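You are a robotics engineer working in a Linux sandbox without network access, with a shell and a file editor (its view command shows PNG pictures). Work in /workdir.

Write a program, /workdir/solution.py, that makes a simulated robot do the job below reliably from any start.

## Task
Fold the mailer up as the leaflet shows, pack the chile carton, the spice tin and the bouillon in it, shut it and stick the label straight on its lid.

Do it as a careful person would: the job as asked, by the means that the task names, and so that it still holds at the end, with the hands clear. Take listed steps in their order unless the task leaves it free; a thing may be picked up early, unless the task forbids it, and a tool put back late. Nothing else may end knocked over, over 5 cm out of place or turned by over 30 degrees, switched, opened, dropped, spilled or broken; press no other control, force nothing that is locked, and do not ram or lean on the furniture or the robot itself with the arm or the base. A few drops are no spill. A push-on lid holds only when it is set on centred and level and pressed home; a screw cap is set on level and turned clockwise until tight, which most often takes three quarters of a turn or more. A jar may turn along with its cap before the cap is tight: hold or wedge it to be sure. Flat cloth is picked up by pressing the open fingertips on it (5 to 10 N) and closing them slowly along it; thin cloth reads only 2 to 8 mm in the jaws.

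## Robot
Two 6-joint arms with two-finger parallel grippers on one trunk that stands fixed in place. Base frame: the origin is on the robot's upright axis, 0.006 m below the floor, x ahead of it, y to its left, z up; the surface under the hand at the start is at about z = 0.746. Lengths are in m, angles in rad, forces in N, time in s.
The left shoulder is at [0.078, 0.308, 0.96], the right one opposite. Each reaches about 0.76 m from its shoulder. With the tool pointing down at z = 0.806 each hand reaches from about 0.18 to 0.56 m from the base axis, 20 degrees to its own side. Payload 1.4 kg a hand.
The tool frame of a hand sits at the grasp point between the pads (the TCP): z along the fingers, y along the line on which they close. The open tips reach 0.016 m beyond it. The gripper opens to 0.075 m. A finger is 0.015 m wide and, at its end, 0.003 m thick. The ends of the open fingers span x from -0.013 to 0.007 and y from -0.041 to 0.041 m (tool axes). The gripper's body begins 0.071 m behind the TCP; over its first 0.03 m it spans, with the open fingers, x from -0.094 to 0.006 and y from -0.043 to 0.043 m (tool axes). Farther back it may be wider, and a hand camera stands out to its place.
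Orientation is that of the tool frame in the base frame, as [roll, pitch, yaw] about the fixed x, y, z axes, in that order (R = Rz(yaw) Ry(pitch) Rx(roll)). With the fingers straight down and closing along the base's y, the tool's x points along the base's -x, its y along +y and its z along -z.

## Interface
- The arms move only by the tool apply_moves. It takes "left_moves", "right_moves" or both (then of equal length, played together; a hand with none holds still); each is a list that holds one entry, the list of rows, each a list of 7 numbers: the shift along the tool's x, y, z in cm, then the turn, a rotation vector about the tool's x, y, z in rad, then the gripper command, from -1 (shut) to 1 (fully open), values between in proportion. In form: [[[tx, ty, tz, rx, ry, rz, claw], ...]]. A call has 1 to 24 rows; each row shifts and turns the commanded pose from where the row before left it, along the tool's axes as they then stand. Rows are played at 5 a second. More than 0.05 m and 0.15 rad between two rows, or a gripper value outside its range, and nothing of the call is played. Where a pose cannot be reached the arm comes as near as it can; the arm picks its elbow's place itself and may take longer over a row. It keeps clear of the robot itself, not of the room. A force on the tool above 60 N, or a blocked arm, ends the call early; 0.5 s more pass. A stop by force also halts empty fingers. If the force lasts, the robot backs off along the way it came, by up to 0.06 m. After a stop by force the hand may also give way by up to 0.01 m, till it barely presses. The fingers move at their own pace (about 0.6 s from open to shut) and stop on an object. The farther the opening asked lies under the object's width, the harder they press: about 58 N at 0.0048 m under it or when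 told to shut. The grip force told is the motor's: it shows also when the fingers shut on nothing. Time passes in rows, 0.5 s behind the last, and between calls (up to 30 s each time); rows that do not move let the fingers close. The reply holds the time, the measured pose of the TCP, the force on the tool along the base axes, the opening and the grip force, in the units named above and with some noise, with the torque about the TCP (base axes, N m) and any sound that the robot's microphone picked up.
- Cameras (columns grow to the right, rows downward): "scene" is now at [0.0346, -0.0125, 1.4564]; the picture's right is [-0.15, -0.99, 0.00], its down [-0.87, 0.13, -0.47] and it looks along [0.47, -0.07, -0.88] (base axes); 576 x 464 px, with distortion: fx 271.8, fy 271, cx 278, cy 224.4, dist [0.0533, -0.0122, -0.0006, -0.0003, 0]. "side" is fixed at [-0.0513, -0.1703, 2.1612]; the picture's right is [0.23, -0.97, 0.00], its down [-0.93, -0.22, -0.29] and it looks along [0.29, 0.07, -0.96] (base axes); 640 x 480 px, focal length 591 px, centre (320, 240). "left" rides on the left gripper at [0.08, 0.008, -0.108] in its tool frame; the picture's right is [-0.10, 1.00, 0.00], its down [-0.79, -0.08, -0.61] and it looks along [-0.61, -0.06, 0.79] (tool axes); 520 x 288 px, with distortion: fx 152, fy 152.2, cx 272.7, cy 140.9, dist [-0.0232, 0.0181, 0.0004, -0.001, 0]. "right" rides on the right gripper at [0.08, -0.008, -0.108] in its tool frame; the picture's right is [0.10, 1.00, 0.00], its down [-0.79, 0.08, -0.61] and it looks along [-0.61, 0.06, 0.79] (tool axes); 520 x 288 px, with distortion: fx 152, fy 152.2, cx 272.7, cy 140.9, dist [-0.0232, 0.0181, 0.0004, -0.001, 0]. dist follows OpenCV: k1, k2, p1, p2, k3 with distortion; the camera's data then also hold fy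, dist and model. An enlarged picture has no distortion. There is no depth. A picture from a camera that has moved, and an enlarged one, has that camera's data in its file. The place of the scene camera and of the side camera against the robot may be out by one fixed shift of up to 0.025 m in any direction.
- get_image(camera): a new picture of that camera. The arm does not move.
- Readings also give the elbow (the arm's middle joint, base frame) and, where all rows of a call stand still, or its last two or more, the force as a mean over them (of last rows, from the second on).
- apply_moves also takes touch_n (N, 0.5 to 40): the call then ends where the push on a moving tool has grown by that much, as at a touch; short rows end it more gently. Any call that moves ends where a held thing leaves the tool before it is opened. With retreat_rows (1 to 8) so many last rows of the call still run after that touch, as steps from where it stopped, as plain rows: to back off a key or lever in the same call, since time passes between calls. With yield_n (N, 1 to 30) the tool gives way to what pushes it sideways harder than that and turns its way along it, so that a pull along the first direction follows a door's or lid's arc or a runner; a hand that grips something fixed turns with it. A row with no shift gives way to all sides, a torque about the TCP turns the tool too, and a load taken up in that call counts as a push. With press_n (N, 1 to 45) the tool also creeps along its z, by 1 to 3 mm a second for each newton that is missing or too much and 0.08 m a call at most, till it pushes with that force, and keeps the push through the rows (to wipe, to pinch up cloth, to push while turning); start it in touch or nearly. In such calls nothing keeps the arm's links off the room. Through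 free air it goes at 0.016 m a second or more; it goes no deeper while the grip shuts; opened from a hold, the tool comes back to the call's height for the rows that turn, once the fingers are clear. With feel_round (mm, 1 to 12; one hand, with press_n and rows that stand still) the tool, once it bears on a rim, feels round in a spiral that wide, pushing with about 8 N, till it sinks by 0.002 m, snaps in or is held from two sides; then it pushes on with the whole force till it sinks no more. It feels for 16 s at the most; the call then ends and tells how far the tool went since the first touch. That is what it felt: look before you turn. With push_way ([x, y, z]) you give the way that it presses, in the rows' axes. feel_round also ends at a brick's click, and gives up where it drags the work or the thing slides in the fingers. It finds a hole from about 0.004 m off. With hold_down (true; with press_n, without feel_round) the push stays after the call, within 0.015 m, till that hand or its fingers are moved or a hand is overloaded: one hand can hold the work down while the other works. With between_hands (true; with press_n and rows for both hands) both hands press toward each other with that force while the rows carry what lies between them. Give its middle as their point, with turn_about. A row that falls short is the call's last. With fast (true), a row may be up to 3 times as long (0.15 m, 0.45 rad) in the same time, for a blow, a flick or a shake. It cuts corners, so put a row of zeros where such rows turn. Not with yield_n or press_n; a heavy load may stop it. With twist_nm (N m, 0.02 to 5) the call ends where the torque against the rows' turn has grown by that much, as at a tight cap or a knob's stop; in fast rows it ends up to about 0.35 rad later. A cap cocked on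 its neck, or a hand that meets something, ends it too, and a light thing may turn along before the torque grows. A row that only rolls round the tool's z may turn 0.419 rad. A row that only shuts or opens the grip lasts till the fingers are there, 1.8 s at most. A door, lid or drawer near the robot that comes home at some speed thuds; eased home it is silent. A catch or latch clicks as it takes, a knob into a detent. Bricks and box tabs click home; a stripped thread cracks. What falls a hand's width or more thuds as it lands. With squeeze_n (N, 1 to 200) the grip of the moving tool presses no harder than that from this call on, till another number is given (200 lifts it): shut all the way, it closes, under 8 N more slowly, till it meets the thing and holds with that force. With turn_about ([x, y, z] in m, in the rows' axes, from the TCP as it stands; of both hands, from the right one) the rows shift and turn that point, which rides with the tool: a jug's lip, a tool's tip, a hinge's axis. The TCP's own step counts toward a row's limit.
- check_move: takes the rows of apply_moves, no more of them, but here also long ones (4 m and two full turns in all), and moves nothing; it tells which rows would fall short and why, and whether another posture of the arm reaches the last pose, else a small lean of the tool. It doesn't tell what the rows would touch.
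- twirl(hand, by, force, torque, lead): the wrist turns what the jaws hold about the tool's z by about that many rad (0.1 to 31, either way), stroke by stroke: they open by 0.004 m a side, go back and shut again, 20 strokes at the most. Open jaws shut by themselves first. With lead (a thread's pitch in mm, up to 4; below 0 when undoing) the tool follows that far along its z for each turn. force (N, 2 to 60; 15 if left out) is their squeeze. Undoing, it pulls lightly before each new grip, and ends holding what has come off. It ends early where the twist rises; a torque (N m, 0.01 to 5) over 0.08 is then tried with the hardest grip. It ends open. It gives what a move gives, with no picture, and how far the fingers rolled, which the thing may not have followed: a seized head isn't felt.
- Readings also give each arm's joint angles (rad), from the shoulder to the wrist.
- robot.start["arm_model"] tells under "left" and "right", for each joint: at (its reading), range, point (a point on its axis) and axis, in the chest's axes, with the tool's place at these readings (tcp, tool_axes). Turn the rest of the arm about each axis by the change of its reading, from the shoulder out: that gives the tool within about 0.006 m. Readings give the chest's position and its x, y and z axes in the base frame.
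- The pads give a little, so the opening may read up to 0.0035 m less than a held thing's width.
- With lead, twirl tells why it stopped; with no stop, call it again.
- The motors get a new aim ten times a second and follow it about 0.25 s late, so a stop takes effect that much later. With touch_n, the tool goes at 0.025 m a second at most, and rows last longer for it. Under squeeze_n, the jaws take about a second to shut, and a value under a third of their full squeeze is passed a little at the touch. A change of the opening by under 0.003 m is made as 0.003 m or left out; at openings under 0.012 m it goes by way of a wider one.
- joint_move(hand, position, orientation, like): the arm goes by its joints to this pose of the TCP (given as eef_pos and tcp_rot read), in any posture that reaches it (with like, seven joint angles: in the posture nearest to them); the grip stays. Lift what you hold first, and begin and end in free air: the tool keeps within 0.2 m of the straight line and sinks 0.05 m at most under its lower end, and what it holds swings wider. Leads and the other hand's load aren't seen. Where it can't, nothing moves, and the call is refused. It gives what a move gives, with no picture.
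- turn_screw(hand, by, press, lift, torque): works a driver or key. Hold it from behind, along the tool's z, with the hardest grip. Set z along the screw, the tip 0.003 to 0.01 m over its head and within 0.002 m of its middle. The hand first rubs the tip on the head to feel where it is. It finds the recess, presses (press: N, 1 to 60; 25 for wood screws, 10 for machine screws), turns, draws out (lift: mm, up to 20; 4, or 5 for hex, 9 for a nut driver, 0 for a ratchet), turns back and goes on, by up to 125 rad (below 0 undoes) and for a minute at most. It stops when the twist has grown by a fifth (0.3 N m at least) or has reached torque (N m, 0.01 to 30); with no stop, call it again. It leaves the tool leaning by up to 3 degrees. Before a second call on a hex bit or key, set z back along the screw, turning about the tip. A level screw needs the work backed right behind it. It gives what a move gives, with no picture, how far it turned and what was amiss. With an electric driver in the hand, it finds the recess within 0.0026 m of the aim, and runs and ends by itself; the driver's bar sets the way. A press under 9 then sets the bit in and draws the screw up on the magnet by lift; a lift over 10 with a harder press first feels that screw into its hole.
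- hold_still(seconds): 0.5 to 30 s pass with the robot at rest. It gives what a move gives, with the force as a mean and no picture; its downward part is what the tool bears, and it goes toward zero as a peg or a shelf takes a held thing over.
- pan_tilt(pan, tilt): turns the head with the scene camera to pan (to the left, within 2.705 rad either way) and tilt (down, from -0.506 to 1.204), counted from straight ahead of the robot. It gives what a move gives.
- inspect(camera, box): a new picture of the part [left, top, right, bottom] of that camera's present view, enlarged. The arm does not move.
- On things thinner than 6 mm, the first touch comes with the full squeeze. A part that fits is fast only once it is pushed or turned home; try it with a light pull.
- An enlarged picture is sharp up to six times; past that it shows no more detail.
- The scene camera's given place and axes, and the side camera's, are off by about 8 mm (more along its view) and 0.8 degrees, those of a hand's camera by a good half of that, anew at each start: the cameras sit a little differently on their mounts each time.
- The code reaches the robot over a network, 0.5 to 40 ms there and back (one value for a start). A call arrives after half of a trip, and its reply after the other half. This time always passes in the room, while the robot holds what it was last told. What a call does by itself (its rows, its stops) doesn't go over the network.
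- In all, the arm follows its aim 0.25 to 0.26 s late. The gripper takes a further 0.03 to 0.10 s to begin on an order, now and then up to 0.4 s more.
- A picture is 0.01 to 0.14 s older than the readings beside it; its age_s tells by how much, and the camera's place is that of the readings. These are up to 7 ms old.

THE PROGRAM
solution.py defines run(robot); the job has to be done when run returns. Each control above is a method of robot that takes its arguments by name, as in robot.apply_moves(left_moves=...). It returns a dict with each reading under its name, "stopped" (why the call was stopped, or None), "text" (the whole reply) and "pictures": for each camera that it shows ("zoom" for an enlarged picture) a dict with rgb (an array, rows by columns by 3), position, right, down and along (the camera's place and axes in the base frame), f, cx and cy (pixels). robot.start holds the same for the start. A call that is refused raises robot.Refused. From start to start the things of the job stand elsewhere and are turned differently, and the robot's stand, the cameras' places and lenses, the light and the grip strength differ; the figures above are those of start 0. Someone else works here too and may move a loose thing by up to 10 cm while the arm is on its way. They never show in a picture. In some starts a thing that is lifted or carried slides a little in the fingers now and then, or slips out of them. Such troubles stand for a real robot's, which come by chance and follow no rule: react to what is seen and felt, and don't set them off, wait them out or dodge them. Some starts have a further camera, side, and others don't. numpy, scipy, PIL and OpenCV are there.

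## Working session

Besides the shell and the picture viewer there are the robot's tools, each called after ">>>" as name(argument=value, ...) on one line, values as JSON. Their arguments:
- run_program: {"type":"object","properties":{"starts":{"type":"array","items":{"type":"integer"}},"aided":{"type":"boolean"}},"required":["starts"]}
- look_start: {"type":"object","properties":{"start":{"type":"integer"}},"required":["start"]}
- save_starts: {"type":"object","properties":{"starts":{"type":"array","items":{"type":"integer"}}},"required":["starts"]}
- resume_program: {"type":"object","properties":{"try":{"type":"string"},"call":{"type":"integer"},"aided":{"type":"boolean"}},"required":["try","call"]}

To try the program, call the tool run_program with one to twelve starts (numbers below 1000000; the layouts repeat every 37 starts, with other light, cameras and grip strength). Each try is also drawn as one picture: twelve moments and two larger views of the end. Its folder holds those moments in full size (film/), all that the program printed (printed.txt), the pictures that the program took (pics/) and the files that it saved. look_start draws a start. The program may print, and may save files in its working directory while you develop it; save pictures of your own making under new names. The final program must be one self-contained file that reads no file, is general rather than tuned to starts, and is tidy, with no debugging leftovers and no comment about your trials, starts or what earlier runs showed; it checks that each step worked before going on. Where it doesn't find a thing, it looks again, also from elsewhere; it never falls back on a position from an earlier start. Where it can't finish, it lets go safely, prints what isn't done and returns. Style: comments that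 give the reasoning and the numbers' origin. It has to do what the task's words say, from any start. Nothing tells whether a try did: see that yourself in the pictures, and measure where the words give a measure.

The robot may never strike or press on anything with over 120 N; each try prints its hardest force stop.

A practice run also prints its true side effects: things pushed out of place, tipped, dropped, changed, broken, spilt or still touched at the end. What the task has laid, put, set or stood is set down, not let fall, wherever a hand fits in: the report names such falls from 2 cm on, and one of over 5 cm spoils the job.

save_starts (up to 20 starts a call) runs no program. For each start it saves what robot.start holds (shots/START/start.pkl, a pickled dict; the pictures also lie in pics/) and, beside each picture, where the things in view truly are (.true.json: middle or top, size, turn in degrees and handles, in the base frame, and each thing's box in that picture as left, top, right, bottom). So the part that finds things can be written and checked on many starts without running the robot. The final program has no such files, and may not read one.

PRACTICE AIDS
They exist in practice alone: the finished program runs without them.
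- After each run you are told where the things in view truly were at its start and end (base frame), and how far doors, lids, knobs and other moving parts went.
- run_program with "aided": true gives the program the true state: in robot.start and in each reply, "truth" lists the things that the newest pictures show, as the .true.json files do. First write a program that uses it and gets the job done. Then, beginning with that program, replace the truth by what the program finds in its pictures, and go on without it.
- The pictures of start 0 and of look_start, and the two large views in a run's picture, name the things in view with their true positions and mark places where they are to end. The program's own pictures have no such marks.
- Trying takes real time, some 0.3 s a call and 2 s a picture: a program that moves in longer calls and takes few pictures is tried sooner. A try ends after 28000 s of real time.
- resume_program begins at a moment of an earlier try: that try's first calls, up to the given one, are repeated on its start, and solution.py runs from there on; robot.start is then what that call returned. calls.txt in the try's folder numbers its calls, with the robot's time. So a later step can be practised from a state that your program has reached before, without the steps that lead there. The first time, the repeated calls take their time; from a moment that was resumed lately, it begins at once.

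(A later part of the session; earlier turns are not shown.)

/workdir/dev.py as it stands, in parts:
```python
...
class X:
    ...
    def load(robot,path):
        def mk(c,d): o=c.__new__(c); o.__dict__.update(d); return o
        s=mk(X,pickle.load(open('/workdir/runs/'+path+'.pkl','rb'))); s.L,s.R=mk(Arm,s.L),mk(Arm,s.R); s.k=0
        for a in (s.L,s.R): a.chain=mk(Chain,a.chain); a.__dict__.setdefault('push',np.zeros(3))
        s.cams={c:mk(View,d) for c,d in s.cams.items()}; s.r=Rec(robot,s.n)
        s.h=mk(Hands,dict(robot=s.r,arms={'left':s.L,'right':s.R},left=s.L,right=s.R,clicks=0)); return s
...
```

```bash
cd /workdir && cat src/20_see.py src/25_blank.py dev.py exp/e6.py; cat mk last
```

```text
# ------------------------------------------------------------------ pictures

class View:
    """A picture with its camera. `pose` may be replaced by a better one than the camera told."""

    def __init__(self, picture):
        self.rgb = picture["rgb"].astype(np.float32)
        axes = np.column_stack([picture[key] for key in ("right", "down", "along")])
        self.told = frame(Rotation.from_matrix(axes).as_matrix(), picture["position"])
        self.pose = self.told
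        self.focal = np.array([picture["f"], picture.get("fy", picture["f"])])
        self.centre = np.array([picture["cx"], picture["cy"]]) - 0.5     # pixel centres lie at halves
        self.dist = np.array(picture.get("dist", np.zeros(5)), float)
        self.size = np.array(self.rgb.shape[1::-1])

    def project(self, points, pose=None):
        """Pixels of points; those behind or far beside the camera fall outside the picture."""
        local = carry(inverse(self.pose if pose is None else pose), points)
        depth = np.maximum(local[..., 2], 0.3 * np.hypot(local[..., 0], local[..., 1]) + 1e-9)
        x, y = local[..., 0] / depth, local[..., 1] / depth
        k1, k2, p1, p2, k3 = self.dist
        r2 = x * x + y * y
        gain = 1 + r2 * (k1 + r2 * (k2 + r2 * k3))
        bent = [x * gain + 2 * p1 * x * y + p2 * (r2 + 2 * x * x), y * gain + p1 * (r2 + 2 * y * y) + 2 * p2 * x * y]
        return np.stack(bent, -1) * self.focal + self.centre

    def rays(self, pixels):
        """Directions in the base frame, scaled to a depth of one."""
        flat = ((np.asarray(pixels, float) - self.centre) / self.focal).reshape(-1, 1, 2)
        flat = cv2.undistortPointsIter(flat, np.eye(3), self.dist, None, None, (cv2.TERM_CRITERIA_COUNT, 30, 0))[:, 0]
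        return np.column_stack([flat, np.ones(len(flat))]) @ self.pose[:3, :3].T

    def at_height(self, pixels, z):
        rays = self.rays(pixels)
        return self.pose[:3, 3] + rays * ((z - self.pose[2, 3]) / rays[:, 2:])

    def shows(self, pixels, border=1):
        return np.all((pixels >= border) & (pixels <= self.size - 1 - border), axis=-1)

    def sample(self, pixels, image=None):
        """Bilinear values at a rows x columns x 2 array of pixels."""
        pixels = np.clip(pixels, -9, 9999).astype(np.float32)
        return cv2.remap(self.rgb if image is None else image, pixels[..., 0], pixels[..., 1], cv2.INTER_LINEAR)


# ------------------------------------------------------------ the flat blank

# The mailer's frame: origin in the middle of its floor, x to the right, y toward the lid, z up. The card is 3 mm
# thick. This is the right half of its outline (mm), measured in enlarged pictures.
CARD = 3 * MM
OUTLINE = np.array([
    (10.5, -129.4), (100, -129.4), (100, -127.4), (138, -124.8), (162.5, -111.8), (162.5, -73), (159, -70.5),
    (166, -68), (166, -63.7), (234.7, -60.5), (234.7, 60.5), (166, 63.7), (166, 68), (159, 70.5), (162.5, 73),
    (162.5, 111.8), (138, 124.8), (100, 127.4), (92, 129.5), (92, 133.7), (104, 136), (115.7, 143.2), (131, 161.3),
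    (146, 187), (146, 234.4), (92, 253), (92, 259), (87, 259), (87, 296), (85.4, 304), (80.7, 310.7), (74, 315.3),
    (66, 316.9), (0, 316.9)]) * MM


def outline_points():
    """Points every 4 mm on the long edges of the blank's upper face, with their outward normals."""
    points, normals = [], []
    for a, b in zip(OUTLINE, OUTLINE[1:]):
        length = np.linalg.norm(b - a)
        if length < 11 * MM:
            continue
        dx, dy = (b - a) / length
        for x, y in a + np.outer(np.arange(4 * MM, length - 3 * MM, 4 * MM), (dx, dy)):
            if x > 0.23 and 0.018 < abs(y) < 0.052:     # the locking tabs stand out here
                continue
            points += [(x, y, CARD / 2), (-x, y, CARD / 2)]
            normals += [(dy, -dx, 0), (-dy, -dx, 0)]
    return np.array(points), np.array(normals)


EDGE_POINTS, EDGE_NORMALS = outline_points()


def card_edges(view, points, normals, reach):
    """Seek the step from teal card to pale table across each outline point, within `reach` pixels.

    Gives which were found, their pixels and the search directions."""
    pixels = view.project(points)
    along = view.project(points + np.cross(normals, EZ) * MM) - pixels
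    across = along[:, ::-1] * (-1, 1) / (np.linalg.norm(along, axis=1, keepdims=True) + 1e-12)
    across *= np.sign(np.sum((view.project(points + normals * MM) - pixels) * across, axis=1, keepdims=True))
    steps = np.arange(-reach - 3, reach + 3.1, 0.5)
    line = pixels[:, None] + steps[None, :, None] * across[:, None]
    red, green, _ = np.moveaxis(view.sample(line), -1, 0)
    teal = (green - red) / (green + red + 8)
    first = np.argmax(teal[:, :-12] - teal[:, 12:] + teal[:, 4:-8] - teal[:, 8:-4], axis=1)
    rows, last = np.arange(len(first)), first + 12
    # Green less red is linear in the light, so its half-way point is the edge however blurred the picture is.
    window = (green - red)[rows[:, None], first[:, None] + np.arange(13)]
    inside, outside = window[:, :2].mean(1, keepdims=True), window[:, -2:].mean(1, keepdims=True)
    share = np.clip((window - outside) / (inside - outside + 1e-6), 0, 1)
    offset = steps[first] + (share.sum(1) - 0.5) / 2
    found = (view.shows(line[rows, first]) & view.shows(line[rows, last]) & (teal[rows, first] > 0.15)
             & (np.abs(teal[rows, last]) < 0.08) & (red[rows, last] > 1.5 * red[rows, first]))
    return found, pixels + offset[:, None] * across, across


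def locate_camera(view, mailer, reaches=(24, 14, 8, 4, 3)):
    """Move view.pose until the flat blank's outline lies on its picture.

    Gives the covariance of that pose (as for small_pose), or None if too little of the outline fits."""
    points, normals = carry(mailer, EDGE_POINTS), EDGE_NORMALS @ mailer[:3, :3].T
    guess, change = view.pose, np.zeros(6)
    pull = np.array([8] * 3 + [3] * 3)       # a weak pull toward the guess, for views of a single edge
    for reach in reaches:
        found, pixels, across = card_edges(view, points, normals, reach)
        if found.sum() < 60:
            return None

        def misses(v):
            gaps = view.project(points[found], guess @ small_pose(v)) - pixels[found]
            return np.concatenate([np.sum(gaps * across[found], axis=1), pull * v])

        fit = least_squares(misses, change, loss="cauchy", f_scale=reach / 6, x_scale=0.01, max_nfev=25)
        change = fit.x
        view.pose = guess @ small_pose(change)
    if np.percentile(np.abs(fit.fun), 80) > 0.9:
        return None
    return np.linalg.inv(fit.jac.T @ fit.jac) * 0.6 ** 2      # neighbouring points err alike: count 0.6 px each


def fit_errors(shots, mailer, tips):
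    """Find both arms' errors and the blank's pose from hand pictures of it.

    A shot is (arm, joint readings, ways, camera mount, the camera's pose against the blank, its covariance);
    tips gives for each arm a list of (point on the fingers, its ray in the camera)."""
    arms = list(tips)
    slack = np.diag([0.0004] * 3 + [0.0025] * 3) ** 2       # what the error model leaves out
    weights = [np.linalg.cholesky(np.linalg.inv(shot[5] + slack)).T for shot in shots]
    torques = [shot[0].weight_torques(shot[1]) for shot in shots]
    mounts = {shot[0]: shot[3] for shot in shots}

    def placed(x):
        return mailer @ small_pose([*(0.02 * x[-4:-1]), 0, 0, 0.05 * x[-1]])

    def misses(x):
        out = [x]
        for arm, errors in zip(arms, x[:-4].reshape(len(arms), -1) * ERROR_SIZES):
            arm.set_errors(errors)
            for point, ray in tips[arm]:
                seen = carry(inverse(mounts[arm] @ small_pose(errors[MOUNT_ERROR])), point)
                out.append((seen - ray * seen[2])[:2] / 0.0003)
        blank = placed(x)
        for (arm, q, way, mount, camera, _), weight, torque in zip(shots, weights, torques):
            gap = inverse(blank @ camera) @ arm.true_pose(q, way, torque) @ mount @ small_pose(arm.errors[MOUNT_ERROR])
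            out.append(weight @ np.concatenate([gap[:3, 3], rotvec(gap[:3, :3])]))
        return np.concatenate(out)

    fit = least_squares(misses, np.zeros(len(arms) * len(ERROR_SIZES) + 4), method="lm", ftol=1e-4)
    left_over = misses(fit.x)[-6 * len(shots):].reshape(-1, 6)
    return placed(fit.x), np.linalg.norm(left_over, axis=1)


# ---------------------------------------------------------------- dev helpers
import pickle, os, time, sys
from PIL import Image
np.set_printoptions(precision=4, suppress=True, linewidth=170)
class Rec:
    def __init__(s, robot, n=0):
        s.r = robot; s.start = robot.start; s.Refused = robot.Refused; s.n = n; s.log = []; s.last = robot.start
    def __getattr__(s, name):
        def f(**k):
            try: r = getattr(s.r, name)(**k)
            except s.Refused as e: print('  !! refused',s.n,name,e); raise
            if name=='check_move': return r
            s.n += 1; s.last = r
            e=extra(r)
            if e and name not in ('get_image','inspect'): print('  !!',s.n,name,*e)
            return r
        return f
SHORT={'front wall':'F','back wall':'B','lid':'lid','tuck flap':'tuck'}
for _s in SIDES:
    for _a,_b in (('front ear','fe'),('back ear','be'),('outer wall','o'),('wall top','t'),('inner wall','i'),('lid wing','w')): SHORT[_s+' '+_a]=_s[0].upper()+_b
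def read_pose(r,s): return frame(Rotation.from_euler('xyz',r[s+'_tcp_rot']).as_matrix(), r[s+'_eef_pos'])
def tru(r):
    if 'truth' not in r: return ''
    t={x['name']:x for x in r['truth']}; m=t.get('mailer')
    return (f"M{[round(c*1000) for c in m['centre']]}/{m['yaw']:.0f}/{m['tilt']} " if m else '')+' '.join(f"{b}{t['mailer '+a]['now']:.0f}" for a,b in SHORT.items() if 'mailer '+a in t and abs(t['mailer '+a]['now'])>.7)
def extra(r): return [l for l in r['text'].split('\n') if not l.startswith(('time:','left_','right_','chest ','head pan','stops so far')) and 'joints allow' not in l]
class X:
    """experiment helper: all in mailer frame, mm"""
    def __init__(s, robot, cal='/workdir/tmp/cal6.pkl'):
        s.r=Rec(robot); s.h=Hands(s.r); s.M,e=pickle.load(open(cal,'rb')); s.L=s.h.left; s.R=s.h.right; s.k=0
        for a in (s.L,s.R): a.set_errors(e[a.side]); a.adopt()
        s.cams={c:View(p) for c,p in robot.start['pictures'].items()}
        for v in s.cams.values(): v.rgb=None
    def P(s,p,along,edge,tool=(0,0,0)):
        return s.M@frame(pointing(along,edge),np.array(p)*MM)@frame(pos=-np.array(tool)*MM)
    def go(s,paths,tag='',settle=False,tool=(0,0,0),**k):
        for a,p in paths.items():
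            for T in np.reshape(p,(-1,4,4)):
                q,m=a.angles_for(T)
                if m<0.03: print('  LIMIT',tag,a.side,q,m)
        st=s.h.move(paths,**k)
        if settle: s.h.settle(*paths)
        if tag or st: s.show(tag,paths,tool)
    def show(s,tag,arms,tool=(0,0,0)):
        f=lambda T:np.round(carry(inverse(s.M)@T,np.array(tool)*MM)*1000,1)
        print(s.r.n,tag,*[f"{a.side[0]}{np.round(f(a.goal)).astype(int)} e{f(a.pose)-f(a.goal)} F{np.round(a.force@s.M[:3,:3]).astype(int)}" for a in arms],tru(s.r.last))
    def snap(s,cam='side',at=(0,20,30),w=260):
        if cam in SIDES: p=s.r.get_image(camera=cam)['pictures'][cam]
        else:
            v=s.cams[cam]; P=carry(s.M,np.array(at)*MM); c=v.project(P); h=w*MM*v.focal[0]/np.linalg.norm(P-v.pose[:3,3])
            p=s.r.inspect(camera=cam,box=[int(b) for b in np.clip((c[0]-h,c[1]-h*.75,c[0]+h,c[1]+h*.75),0,[*v.size,*v.size])])['pictures']['zoom']
        im=p['rgb'].copy(); cv2.putText(im,str(s.r.n),(5,25),0,.8,(255,255,0),2); s.k+=1; Image.fromarray(im).save(f's{s.k:02d}.png')
    def sync(s):
        def TM(r):
            t={x['name']:x for x in r['truth']}; c=np.array(t['mailer']['centre']); a=[t['mailer']['yaw']*DEG]
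            for n,o in (('right outer wall',0),('left outer wall',np.pi),('back wall',-np.pi/2),('front wall',np.pi/2)):
                if 'mailer '+n in t: d=t['mailer '+n]['pivot']-c; a.append(a[0]+wrap(np.arctan2(d[1],d[0])+o-a[0]))
            return frame(turn(EZ,np.mean(a)),c)
        s.M=pickle.load(open('/workdir/tmp/cal6.pkl','rb'))[0]@inverse(frame(turn(EZ,-97.2*DEG),[.342,-.028,.736]))@TM(s.r.last)
    def save(s,name):
        r=s.r; s.n=r.n; s.r=s.h.robot=None; pickle.dump({**s.__dict__,'h':None,'L':s.L.__dict__|{'chain':s.L.chain.__dict__},'R':s.R.__dict__|{'chain':s.R.chain.__dict__},'cams':{c:v.__dict__ for c,v in s.cams.items()}},open(name+'.pkl','wb')); s.r=s.h.robot=r; print('CHECKPOINT',name,r.n)
    @staticmethod
    def load(robot,path):
        def mk(c,d): o=c.__new__(c); o.__dict__.update(d); return o
        s=mk(X,pickle.load(open('/workdir/runs/'+path+'.pkl','rb'))); s.L,s.R=mk(Arm,s.L),mk(Arm,s.R); s.k=0
        for a in (s.L,s.R): a.chain=mk(Chain,a.chain); a.__dict__.setdefault('push',np.zeros(3))
        s.cams={c:mk(View,d) for c,d in s.cams.items()}; s.r=Rec(robot,s.n)
        s.h=mk(Hands,dict(robot=s.r,arms={'left':s.L,'right':s.R},left=s.L,right=s.R,clicks=0)); return s
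def done(): print(' '*3000)
def run(robot):
    x=X.load(robot,'010_start6/placed'); L,R,P=x.L,x.R,x.P; x.sync()
    f=lambda p,tilt=15:P(p,(-.25,np.sin(tilt*DEG),-np.cos(tilt*DEG)),(1,0,0),(-5,0,0)); t=(-5,0,0)
    hl=lambda p:P(p,(.2,0,-1),(-1,-.3,0))
    x.go({L:hl((-70,40,20)),R:f((60,-100,70))},by_joints=True)
    x.h.restate(R); L.trim*=0
    x.go({R:f((60,-137,30))},'chk',tool=t)
    x.save('placed')
    x.go({L:hl((-70,40,1))},pace=.008); x.h.press({L:-10*EZ}); x.show('hold',[L])
    x.go({R:f((60,-136,8))},'low',tool=t)
    x.go({R:f((60,-136,-3))},'table',pace=.004,tool=t)
    z=carry(inverse(x.M)@R.pose,np.array(t)*MM)[2]*1000
    x.go({R:f((60,-132,z))},pace=.003,tool=t)
    W=x.M[:3,:3]
    x.h.press({R:W@(0,3,-1)},rows=5); x.show('push',[R],t)
    x.h.press({R:W@(0,3,0)},rows=3); x.show('push',[R],t)
    x.h.press({R:W@(0,3,1)},rows=3); x.show('push',[R],t)
    arc=lambda a,r=65:(60,-66.5-r*np.cos(a*DEG),r*np.sin(a*DEG))
    x.go({R:[f(arc(a)) for a in (10,)]},'a10',pace=.004,tool=t)
    x.go({R:[f(arc(a)) for a in (20,30)]},'a30',pace=.004,tool=t)
    x.h.press({R:W@(0,0,0)},rows=3); x.show('off',[R],t)
    if ' F' not in tru(x.r.last): return done()
    for y,z in ((-95,35),(-68,40),(-45,40),(-25,35),(-20,15),(-20,0)):
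        x.go({R:[f((60,y,max(z,35))),f((60,y,z))]},'fold',pace=.012,tool=t)
        x.go({R:[f((60,y,40)),f((60,-140,40))]},'free',pace=.02,tool=t)
        print('   later',tru(x.r.hold_still(seconds=3)))
        x.go({R:[f((60,-140,8)),f((60,-115,8)),f((60,-115,25))]})
    print('   later',tru(x.r.hold_still(seconds=20)))
    x.save('front')
    done()
#!/bin/bash
cat src/[0-9]*.py dev.py "$@" > solution.py && python3 -c "import ast;ast.parse(open('solution.py').read())"; rm -f tmp/a.png tmp/b.png
#!/bin/bash
# print the newest run's output and montage its snaps into tmp/a.png
d=$(ls -d runs/* | tail -1); echo $d; grep -v '^ *$' $d/printed.txt | sed 's/  */ /g' | cut -c1-${W:-230}; rm -f tmp/a.png
ls $d/s[0-9]*.png >/dev/null 2>&1 && python3 tmp/mont.py tmp/a.png ${1:-3} $d/s[0-9]*.png; date
```

View /workdir/start0/pics/000_side.png

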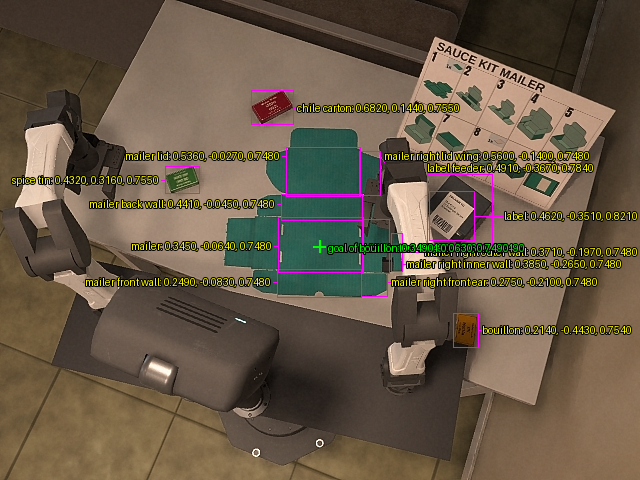

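View /workdir/start0/pics/000_scene.png

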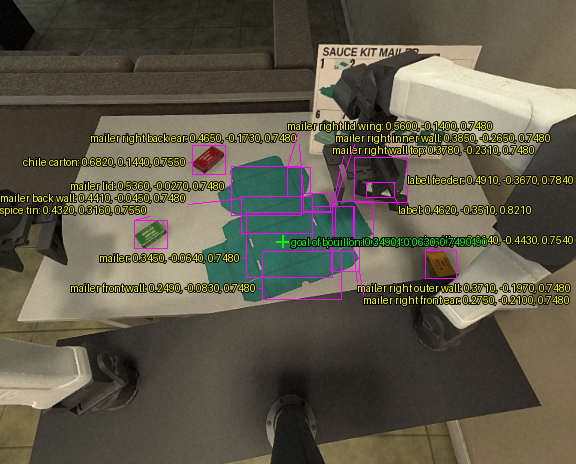

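```bash
cd /workdir && ls shots/6 shots/6/pics tmp pics | head -80; python3 -c "
import json
for f in ['shots/6/pics/000_side.true.json']:
    import glob
for f in glob.glob('shots/6/pics/*side*.true.json'):
    d=json.load(open(f))
    for x in (d if isinstance(d,list) else d.get('things',d)): print(x)
"; ls runs/*
```

```text
pics:

shots/6:
pics
start.pkl

shots/6/pics:
000_left.json
000_left.png
000_left.true.json
000_right.json
000_right.png
000_right.true.json
000_scene.json
000_scene.png
000_scene.true.json
000_side.json
000_side.png
000_side.true.json

tmp:
cal6.pkl
cal6.py
fitc.py
geo.py
mont.py
reg.py
reg2.py
reg3.py
side0.png
side1.png
side2.png
summ.py
t.py
top.py
u.py
{'name': 'mailer', 'centre': [0.342, -0.028, 0.736], 'size': [0.206, 0.133, 0.003], 'yaw': -97.0, 'tilt': 0, 'foot_top_z': [0.735, 0.738], 'box': [318, 238, 377, 313]}
{'name': 'chile carton', 'centre': [0.58, 0.225, 0.744], 'size': [0.095, 0.052, 0.018], 'yaw': 132.0, 'tilt': 0, 'foot_top_z': [0.735, 0.753], 'box': [243, 323, 273, 359]}
{'name': 'mailer inside', 'top': [0.346, -0.029, 0.738], 'size': [0.162, 0.106], 'yaw': -97.0}
{'name': 'spice tin', 'centre': [0.355, 0.407, 0.743], 'size': [0.075, 0.048, 0.017], 'yaw': 123.0, 'tilt': 0, 'foot_top_z': [0.735, 0.752], 'box': [307, 401, 330, 433]}
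{'name': 'bouillon', 'centre': [0.559, -0.257, 0.743], 'size': [0.07, 0.046, 0.016], 'yaw': -155.0, 'tilt': 0, 'foot_top_z': [0.735, 0.751], 'box': [283, 184, 307, 204]}
{'name': 'label', 'centre': [0.518, -0.376, 0.81], 'size': [0.07, 0.1, 0.0], 'yaw': -121.0, 'tilt': 0, 'foot_top_z': [0.809, 0.811], 'box': [295, 137, 333, 172]}
{'name': 'label feeder', 'centre': [0.547, -0.393, 0.772], 'size': [0.12, 0.118, 0.075], 'yaw': -121.0, 'tilt': 0, 'foot_top_z': [0.735, 0.81], 'box': [280, 124, 330, 179]}
{'name': 'mailer right inner wall', 'centre': [0.317, -0.231, 0.736], 'handles': [[0.314, -0.254, 0.736]], 'moves': 'turns', 'axis': [-0.99, 0.12, 0.0], 'pivot': [0.32, -0.2, 0.736], 'now': 0.0, 'shut_open': [90.0, 0.0], 'box': [345, 201, 387, 230]}
{'name': 'mailer right wall top', 'centre': [0.321, -0.197, 0.736], 'moves': 'turns', 'axis': [-0.99, 0.12, 0.0], 'pivot': [0.321, -0.193, 0.736], 'now': 0.0, 'shut_open': [90.0, 0.0], 'box': [345, 218, 382, 232]}
{'name': 'mailer left inner wall', 'centre': [0.368, 0.174, 0.736], 'handles': [[0.37, 0.197, 0.736]], 'moves': 'turns', 'axis': [0.99, -0.12, 0.0], 'pivot': [0.364, 0.143, 0.736], 'now': 0.0, 'shut_open': [90.0, 0.0], 'box': [307, 321, 351, 353]}
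{'name': 'mailer right outer wall', 'centre': [0.325, -0.162, 0.736], 'moves': 'turns', 'axis': [-0.99, 0.12, 0.0], 'pivot': [0.329, -0.131, 0.736], 'now': 0.0, 'shut_open': [90.0, 0.0], 'box': [338, 220, 383, 250]}
{'name': 'mailer right back ear', 'centre': [0.422, -0.169, 0.736], 'handles': [[0.415, -0.193, 0.736]], 'moves': 'turns', 'axis': [-0.99, 0.12, 0.0], 'pivot': [0.428, -0.14, 0.736], 'now': 0.0, 'shut_open': [90.0, 0.0], 'box': [320, 217, 342, 239]}
{'name': 'mailer left wall top', 'centre': [0.363, 0.14, 0.736], 'moves': 'turns', 'axis': [0.99, -0.12, 0.0], 'pivot': [0.363, 0.137, 0.736], 'now': 0.0, 'shut_open': [90.0, 0.0], 'box': [312, 319, 352, 334]}
{'name': 'mailer right front ear', 'centre': [0.23, -0.145, 0.736], 'handles': [[0.231, -0.17, 0.736]], 'moves': 'turns', 'axis': [-0.99, 0.12, 0.0], 'pivot': [0.232, -0.115, 0.736], 'now': -0.0, 'shut_open': [90.0, 0.0], 'box': [378, 234, 397, 257]}
runs/003_start0:
blank_sc.png
blank_sd.png
calls.txt
feed_sc.png
feed_sd.png
film
film.png
leaf.png
leaf1.png
leaf2.png
leaf3.png
leaf4.png
pics
printed.txt
solution.py
z.pkl

runs/004_start6:
calls.txt
film
film.png
g1.png
g2.png
g3.png
g4.png
g5.png
g6.png
pics
printed.txt
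solution.py
z.pkl

runs/005_start6:
cal.pkl
calls.txt
film
film.png
fit.pkl
pics
printed.txt
solution.py

runs/006_start6:
calls.txt
film
film.png
pics
printed.txt
s01.png
s02.png
s03.png
s04.png
s05.png
solution.py

runs/007_start6:
calls.txt
film
film.png
front.pkl
pics
placed.pkl
printed.txt
s01.png
s02.png
solution.py

runs/008_start6:
calls.txt
film
film.png
k.pkl
pics
printed.txt
solution.py

runs/009_start6:
calls.txt
film
film.png
pics
placed.pkl
printed.txt
solution.py

runs/010_start6:
calls.txt
film
film.png
placed.pkl
printed.txt
solution.py

runs/011_start6:
calls.txt
film
film.png
placed.pkl
printed.txt
solution.py
```

View /workdir/runs/003_start0/leaf.png

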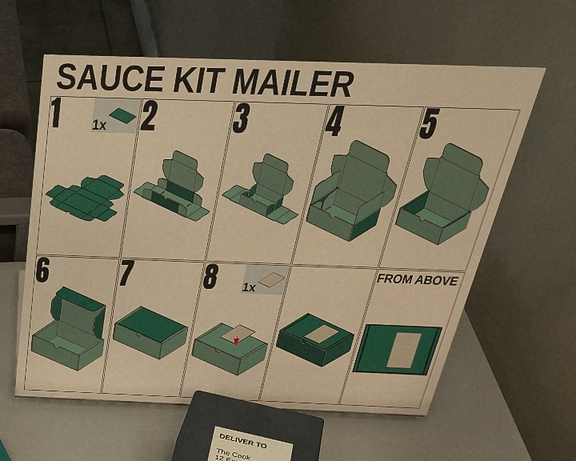

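```bash
cd /workdir && cat tmp/u.py tmp/cal6.py tmp/summ.py; cat exp/cal0.py; python3 tmp/summ.py | head -50
```

```text
import pickle,numpy as np,cv2,json,glob
from PIL import Image
from scipy.spatial.transform import Rotation as Rot
np.set_printoptions(precision=4,suppress=True,linewidth=160)
def proj(p,X):
    d=np.asarray(X)-p['position']; z=d@p['along']; x=(d@p['right'])/z; y=(d@p['down'])/z
    if 'dist' in p:
        k1,k2,p1,p2,k3=p['dist']; r2=x*x+y*y; k=1+k1*r2+k2*r2*r2
        x,y=x*k+2*p1*x*y+p2*(r2+2*x*x), y*k+p1*(r2+2*y*y)+2*p2*x*y
    return np.stack([p['cx']+p['f']*x,p['cy']+p.get('fy',p['f'])*y],-1)
def rect(p,o,u,v,ur,vr,sc,grid=10,lab=20):
    us=np.arange(ur[0],ur[1],1/sc); vs=np.arange(vr[1],vr[0],-1/sc)
    U,V=np.meshgrid(us,vs)
    X=o+U[...,None]*u/1000+V[...,None]*v/1000
    uv=proj(p,X).astype(np.float32)
    im=cv2.remap(p['rgb'],uv[...,0],uv[...,1],cv2.INTER_LINEAR)
    if grid:
        ov=im.copy()
        for a in range(int(np.ceil(ur[0]/grid))*grid,ur[1],grid):
            x=int((a-ur[0])*sc); cv2.line(ov,(x,0),(x,len(vs)),(255,0,0) if a==0 else (255,255,255),1)
        for a in range(int(np.ceil(vr[0]/grid))*grid,vr[1],grid):
            y=int((vr[1]-a)*sc); cv2.line(ov,(0,y),(len(us),y),(255,0,0) if a==0 else (255,255,255),1)
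        im=cv2.addWeighted(im,0.75,ov,0.25,0)
        for a in range(int(np.ceil(ur[0]/lab))*lab,ur[1],lab): cv2.putText(im,str(a),(int((a-ur[0])*sc),12),0,0.4,(255,255,0),1)
        for a in range(int(np.ceil(vr[0]/lab))*lab,vr[1],lab): cv2.putText(im,str(a),(0,int((vr[1]-a)*sc)),0,0.4,(255,255,0),1)
    return im
def stack(ims,cols,name='tmp/a.png'):
    h=max(i.shape[0] for i in ims); w=max(i.shape[1] for i in ims); rows=(len(ims)+cols-1)//cols
    W=np.zeros((h*rows,w*cols,3),np.uint8)
    for k,i in enumerate(ims): W[h*(k//cols):h*(k//cols)+i.shape[0],w*(k%cols):w*(k%cols)+i.shape[1]]=i
    Image.fromarray(W).save(name)
from u import *
import sys; sys.path.insert(0,'/workdir')
from solution import *
st,data=pickle.load(open('runs/005_start6/cal.pkl','rb'))
tr={t['name']:t for t in st['truth']}; d=np.array(tr['mailer right inner wall']['handles'][0])-tr['mailer left inner wall']['handles'][0]
M=frame(turn(EZ,np.arctan2(d[1],d[0])),tr['mailer']['centre'])
arms={s:Arm(s,st) for s in SIDES}; shots=[]; tips={}
for s in SIDES:
    a=arms[s]; D=[d for d in data if d[0]==s]
    for _,T,r,p in D[:23]:
        v=View(p); b=v.rgb.reshape(-1,3); b=b[b.sum(1)>np.percentile(b.sum(1),90)]; v.rgb=v.rgb*(np.median(b[:,1])/np.median(b,0))
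        a.read(r); C=locate_camera(v,M)
        if C is None: print('fail'); continue
        shots.append((a,a.q,np.sign(a.chain.solve(T)[0]-a.q),inverse(a.told@TIP)@v.told,inverse(M)@v.pose,C))
    mx=np.median([d[3]['rgb'][...,1] for d in D[:23]],0); v.pose=v.told
    u=v.project(carry(a.told,[.007,0,.016])); 
    v.pose=np.eye(4); tips[a]=[(np.array([.0055,0,-.0005]),v.rays([(271.3,121.0) if s=='left' else (275.0,120.7)])[0])]
t=time.time(); M2,lo=fit_errors(shots,M,tips); print(time.time()-t)
for s in SIDES:
    a=arms[s]; print(a.errors[54:]); D=[d for d in data if d[0]==s]
    for _,T,r,p in D[22:]:
        a.read(r); a.way=np.sign(a.chain.solve(T)[0]-a.q); print((inverse(M2)@a.pose)[:3,3]*1000)
    v=View(p); v.pose=v.told@small_pose(a.errors[54:]); print(v.project(carry(a.told,[.007,0,.016])))
pickle.dump((M2,{s:arms[s].errors for s in SIDES}),open('tmp/cal6.pkl','wb'))
import json,glob,pickle,numpy as np
from PIL import Image
for s in range(37):
    th={}
    for f in glob.glob(f'shots/{s}/pics/*.true.json'):
        for t in json.load(open(f))['things']: th[t['name']]=t
    st=pickle.load(open(f'shots/{s}/start.pkl','rb'))
    print(s, list(st['pictures']), st['left_eef_pos'], st['right_eef_pos'])
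    for n in ['mailer','chile carton','spice tin','bouillon','label','label feeder']:
        if n in th: print('    ',n,th[n]['centre'],th[n]['size'],th[n]['yaw'],th[n]['tilt'])
    print('    others',[n for n in th if not n.startswith('mailer') and n not in ['chile carton','spice tin','bouillon','label','label feeder']])
def read_pose(r,s): return frame(Rotation.from_euler('xyz',r[s+'_tcp_rot']).as_matrix(), r[s+'_eef_pos'])
def aim(z,x):
    z=unit(z); x=unit(np.array(x)-z*(z@np.array(x))); return np.c_[x,np.cross(z,x),z]
def run(robot):
    print(os.getcwd(), os.path.exists('/workdir/NOTES.md'))
    robot=Rec(robot); st=robot.start
    ch={s:Chain(st['arm_model'][s],np.array([0,0,.96])) for s in SIDES}
    cmd={s:read_pose(st,s) for s in SIDES}
    def go(s,T,g=-1,joint=True,step=0.035,still=0):
        q0=ch[s].solve(cmd[s])[0]; q1=ch[s].solve(T)[0]
        n=1
        while True:
            Ts=[cmd[s]]+[ch[s].pose(q0+(q1-q0)*k/n) if joint else blend(cmd[s],T,k/n) for k in range(1,n)]+[T]
            D=[inverse(a)@b for a,b in zip(Ts,Ts[1:])]
            if all(np.linalg.norm(d[:3,3])<step and np.linalg.norm(rotvec(d[:3,:3]))<0.14 for d in D): break
            n+=1
        rows=[[*map(float,d[:3,3]*100),*map(float,Rotation.from_matrix(d[:3,:3]).as_rotvec()),g] for d in D]+[[0]*6+[g]]*still
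        for i in range(0,len(rows),24): r=robot.apply_moves(**{s+'_moves':[rows[i:i+24]]})
        cmd[s]=T
        if r['stopped']: print('STOP',r['stopped']); cmd[s]=read_pose(r,s)
        return r
    rng=np.random.default_rng(1); data=[]
    m=[t for t in st['truth'] if t['name']=='mailer'][0]; c=np.array(m['centre'])
    for s in SIDES:
        sg=1 if s=='left' else -1
        go(s,frame(aim([0,0,-1],[-1,0,0]),[0.27,sg*.36,1.0]))
    for s in SIDES:
        sg=1 if s=='left' else -1
        home=cmd[s]
        k=0
        while k<22:
            z=np.array([rng.uniform(-.5,.8),-sg*rng.uniform(-.4,1.0),-1]); a=np.pi-sg*rng.uniform(-1.2,2.4)
            T=frame(aim(z,[np.cos(a),np.sin(a),0]),c+[rng.uniform(-.06,.15),sg*rng.uniform(-.03,.2),rng.uniform(.06,.14)])
            q,mg=ch[s].solve(T)
            if mg<.15 or carry(T,[.1,0,-.12])[0]<.2 or carry(T,[0,0,-.2])[0]<.22: continue
            k+=1
            r0=go(s,T); r=robot.hold_still(seconds=0.5)
            qq=np.array(r[s+'_joint angles'])[Chain.USED]
            print(s,k,(read_pose(r0,s)-T)[:3,3]*1000,(read_pose(r,s)-T)[:3,3]*1000,np.round((qq-q)*1000), r[s+'_force'])
            data.append((s,T,r,robot.get_image(camera=s)['pictures'][s]))
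        T=frame(aim([0,0,-1],[-1,sg,0]),c+[0,sg*.05,0.04]); go(s,T)
        for dz in (10,5,2,0,-2,-4,-6,-9,-12,-15,-15,-15,-10,-5,0,5,10):
            T=T.copy(); T[2,3]=c[2]+.0015+.016+dz*MM
            r=go(s,T,joint=False,step=.01,still=2)
            print(dz,np.round((read_pose(r,s)-T)[:3,3]*1000+[0,0,dz],1),r.get(s+'_mean force'),[l for l in r['text'].split('\n') if ':' not in l])
            if dz in(10,0,-6,-12): data.append((s,T,r,robot.get_image(camera=s)['pictures'][s]))
        go(s,shifted(T,[0,0,.08]),joint=False); go(s,home)
    pickle.dump((st,data),open('cal.pkl','wb'))
    print('\n'*3+' '*3000)
0 ['scene', 'right', 'left', 'side'] [0.2876, 0.4216, 0.9585] [0.331, -0.2116, 0.9599]
     mailer [0.345, -0.064, 0.748] [0.206, 0.133, 0.003] -79.0 0
     chile carton [0.682, 0.144, 0.755] [0.095, 0.052, 0.018] -46.0 0
     spice tin [0.432, 0.316, 0.755] [0.075, 0.048, 0.017] 124.0 0
     bouillon [0.214, -0.443, 0.754] [0.07, 0.046, 0.016] -178.0 0
     label [0.462, -0.351, 0.821] [0.07, 0.1, 0.0] -117.0 0
     label feeder [0.491, -0.367, 0.784] [0.12, 0.118, 0.075] -117.0 0
    others []
1 ['scene', 'right', 'left', 'side'] [0.3138, 0.1058, 0.957] [0.3033, -0.1364, 0.9766]
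     mailer [0.351, 0.022, 0.744] [0.206, 0.133, 0.003] -116.0 0
     chile carton [0.589, 0.367, 0.752] [0.095, 0.052, 0.018] -75.0 0
     spice tin [0.375, 0.31, 0.751] [0.075, 0.048, 0.017] 1.0 0
     bouillon [0.383, -0.323, 0.751] [0.07, 0.046, 0.016] -140.0 0
     label [0.541, -0.413, 0.818] [0.07, 0.1, 0.0] -105.0 0
    others []
2 ['scene', 'right', 'left', 'side'] [0.3265, 0.2225, 0.9946] [0.256, -0.0839, 1.0094]
     mailer [0.295, 0.038, 0.735] [0.206, 0.133, 0.003] -84.0 0
     chile carton [0.447, 0.318, 0.742] [0.095, 0.052, 0.018] 68.0 0
     spice tin [0.385, 0.435, 0.742] [0.075, 0.048, 0.017] -30.0 0
     bouillon [0.219, -0.286, 0.741] [0.07, 0.046, 0.016] -83.0 0
     label [0.351, -0.324, 0.809] [0.07, 0.1, 0.0] -75.0 0
    others []
3 ['scene', 'right', 'left', 'side'] [0.3111, 0.3618, 0.9535] [0.2661, -0.2904, 1.0212]
     mailer [0.264, -0.157, 0.743] [0.206, 0.133, 0.003] -106.0 0
     chile carton [0.394, 0.353, 0.751] [0.095, 0.052, 0.018] 133.0 0
     spice tin [0.463, 0.015, 0.75] [0.075, 0.048, 0.017] 75.0 0
     bouillon [0.232, -0.517, 0.75] [0.07, 0.046, 0.016] -138.0 0
     label [0.369, -0.452, 0.817] [0.07, 0.1, 0.0] -81.0 0
     label feeder [0.402, -0.447, 0.779] [0.12, 0.118, 0.075] -81.0 0
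    others []
4 ['scene', 'right', 'left', 'side'] [0.2719, 0.0299, 0.9508] [0.3203, -0.3279, 1.0219]
     mailer [0.448, -0.158, 0.737] [0.206, 0.133, 0.003] -106.0 0
     chile carton [0.517, 0.203, 0.744] [0.095, 0.052, 0.018] -83.0 0
     spice tin [0.409, 0.162, 0.744] [0.075, 0.048, 0.017] -115.0 0
     bouillon [0.311, -0.468, 0.743] [0.07, 0.046, 0.016] -2.0 0
     label [0.435, -0.486, 0.81] [0.07, 0.1, 0.0] -89.0 0
     label feeder [0.468, -0.485, 0.773] [0.12, 0.118, 0.075] -89.0 0
    others []
5 ['scene', 'right', 'left', 'side'] [0.2714, 0.0179, 0.9584] [0.306, -0.2491, 0.9556]
     mailer [0.236, -0.09, 0.744] [0.206, 0.133, 0.003] -95.0 0
     chile carton [0.23, 0.244, 0.752] [0.095, 0.052, 0.018] -124.0 0
     spice tin [0.444, 0.115, 0.751] [0.075, 0.048, 0.017] 58.0 0
     bouillon [0.212, -0.381, 0.751] [0.07, 0.046, 0.016] 74.0 0
     label [0.455, -0.379, 0.818] [0.07, 0.1, 0.0] -76.0 0
    others []
6 ['scene', 'right', 'left', 'side'] [0.3306, 0.5157, 0.9499] [0.3166, -0.5296, 0.9499]
     mailer [0.342, -0.028, 0.736] [0.206, 0.133, 0.003] -97.0 0
     chile carton [0.58, 0.225, 0.744] [0.095, 0.052, 0.018] 132.0 0
     spice tin [0.355, 0.407, 0.743] [0.075, 0.048, 0.017] 123.0 0
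     bouillon [0.559, -0.257, 0.743] [0.07, 0.046, 0.016] -155.0 0Traceback (most recent call last):
  File "/workdir/tmp/summ.py", line 10, in <module>
    if n in th: print('    ',n,th[n]['centre'],th[n]['size'],th[n]['yaw'],th[n]['tilt'])
                ~~~~~^^^^^^^^^^^^^^^^^^^^^^^^^^^^^^^^^^^^^^^^^^^^^^^^^^^^^^^^^^^^^^^^^^^
BrokenPipeError: [Errno 32] Broken pipe
```

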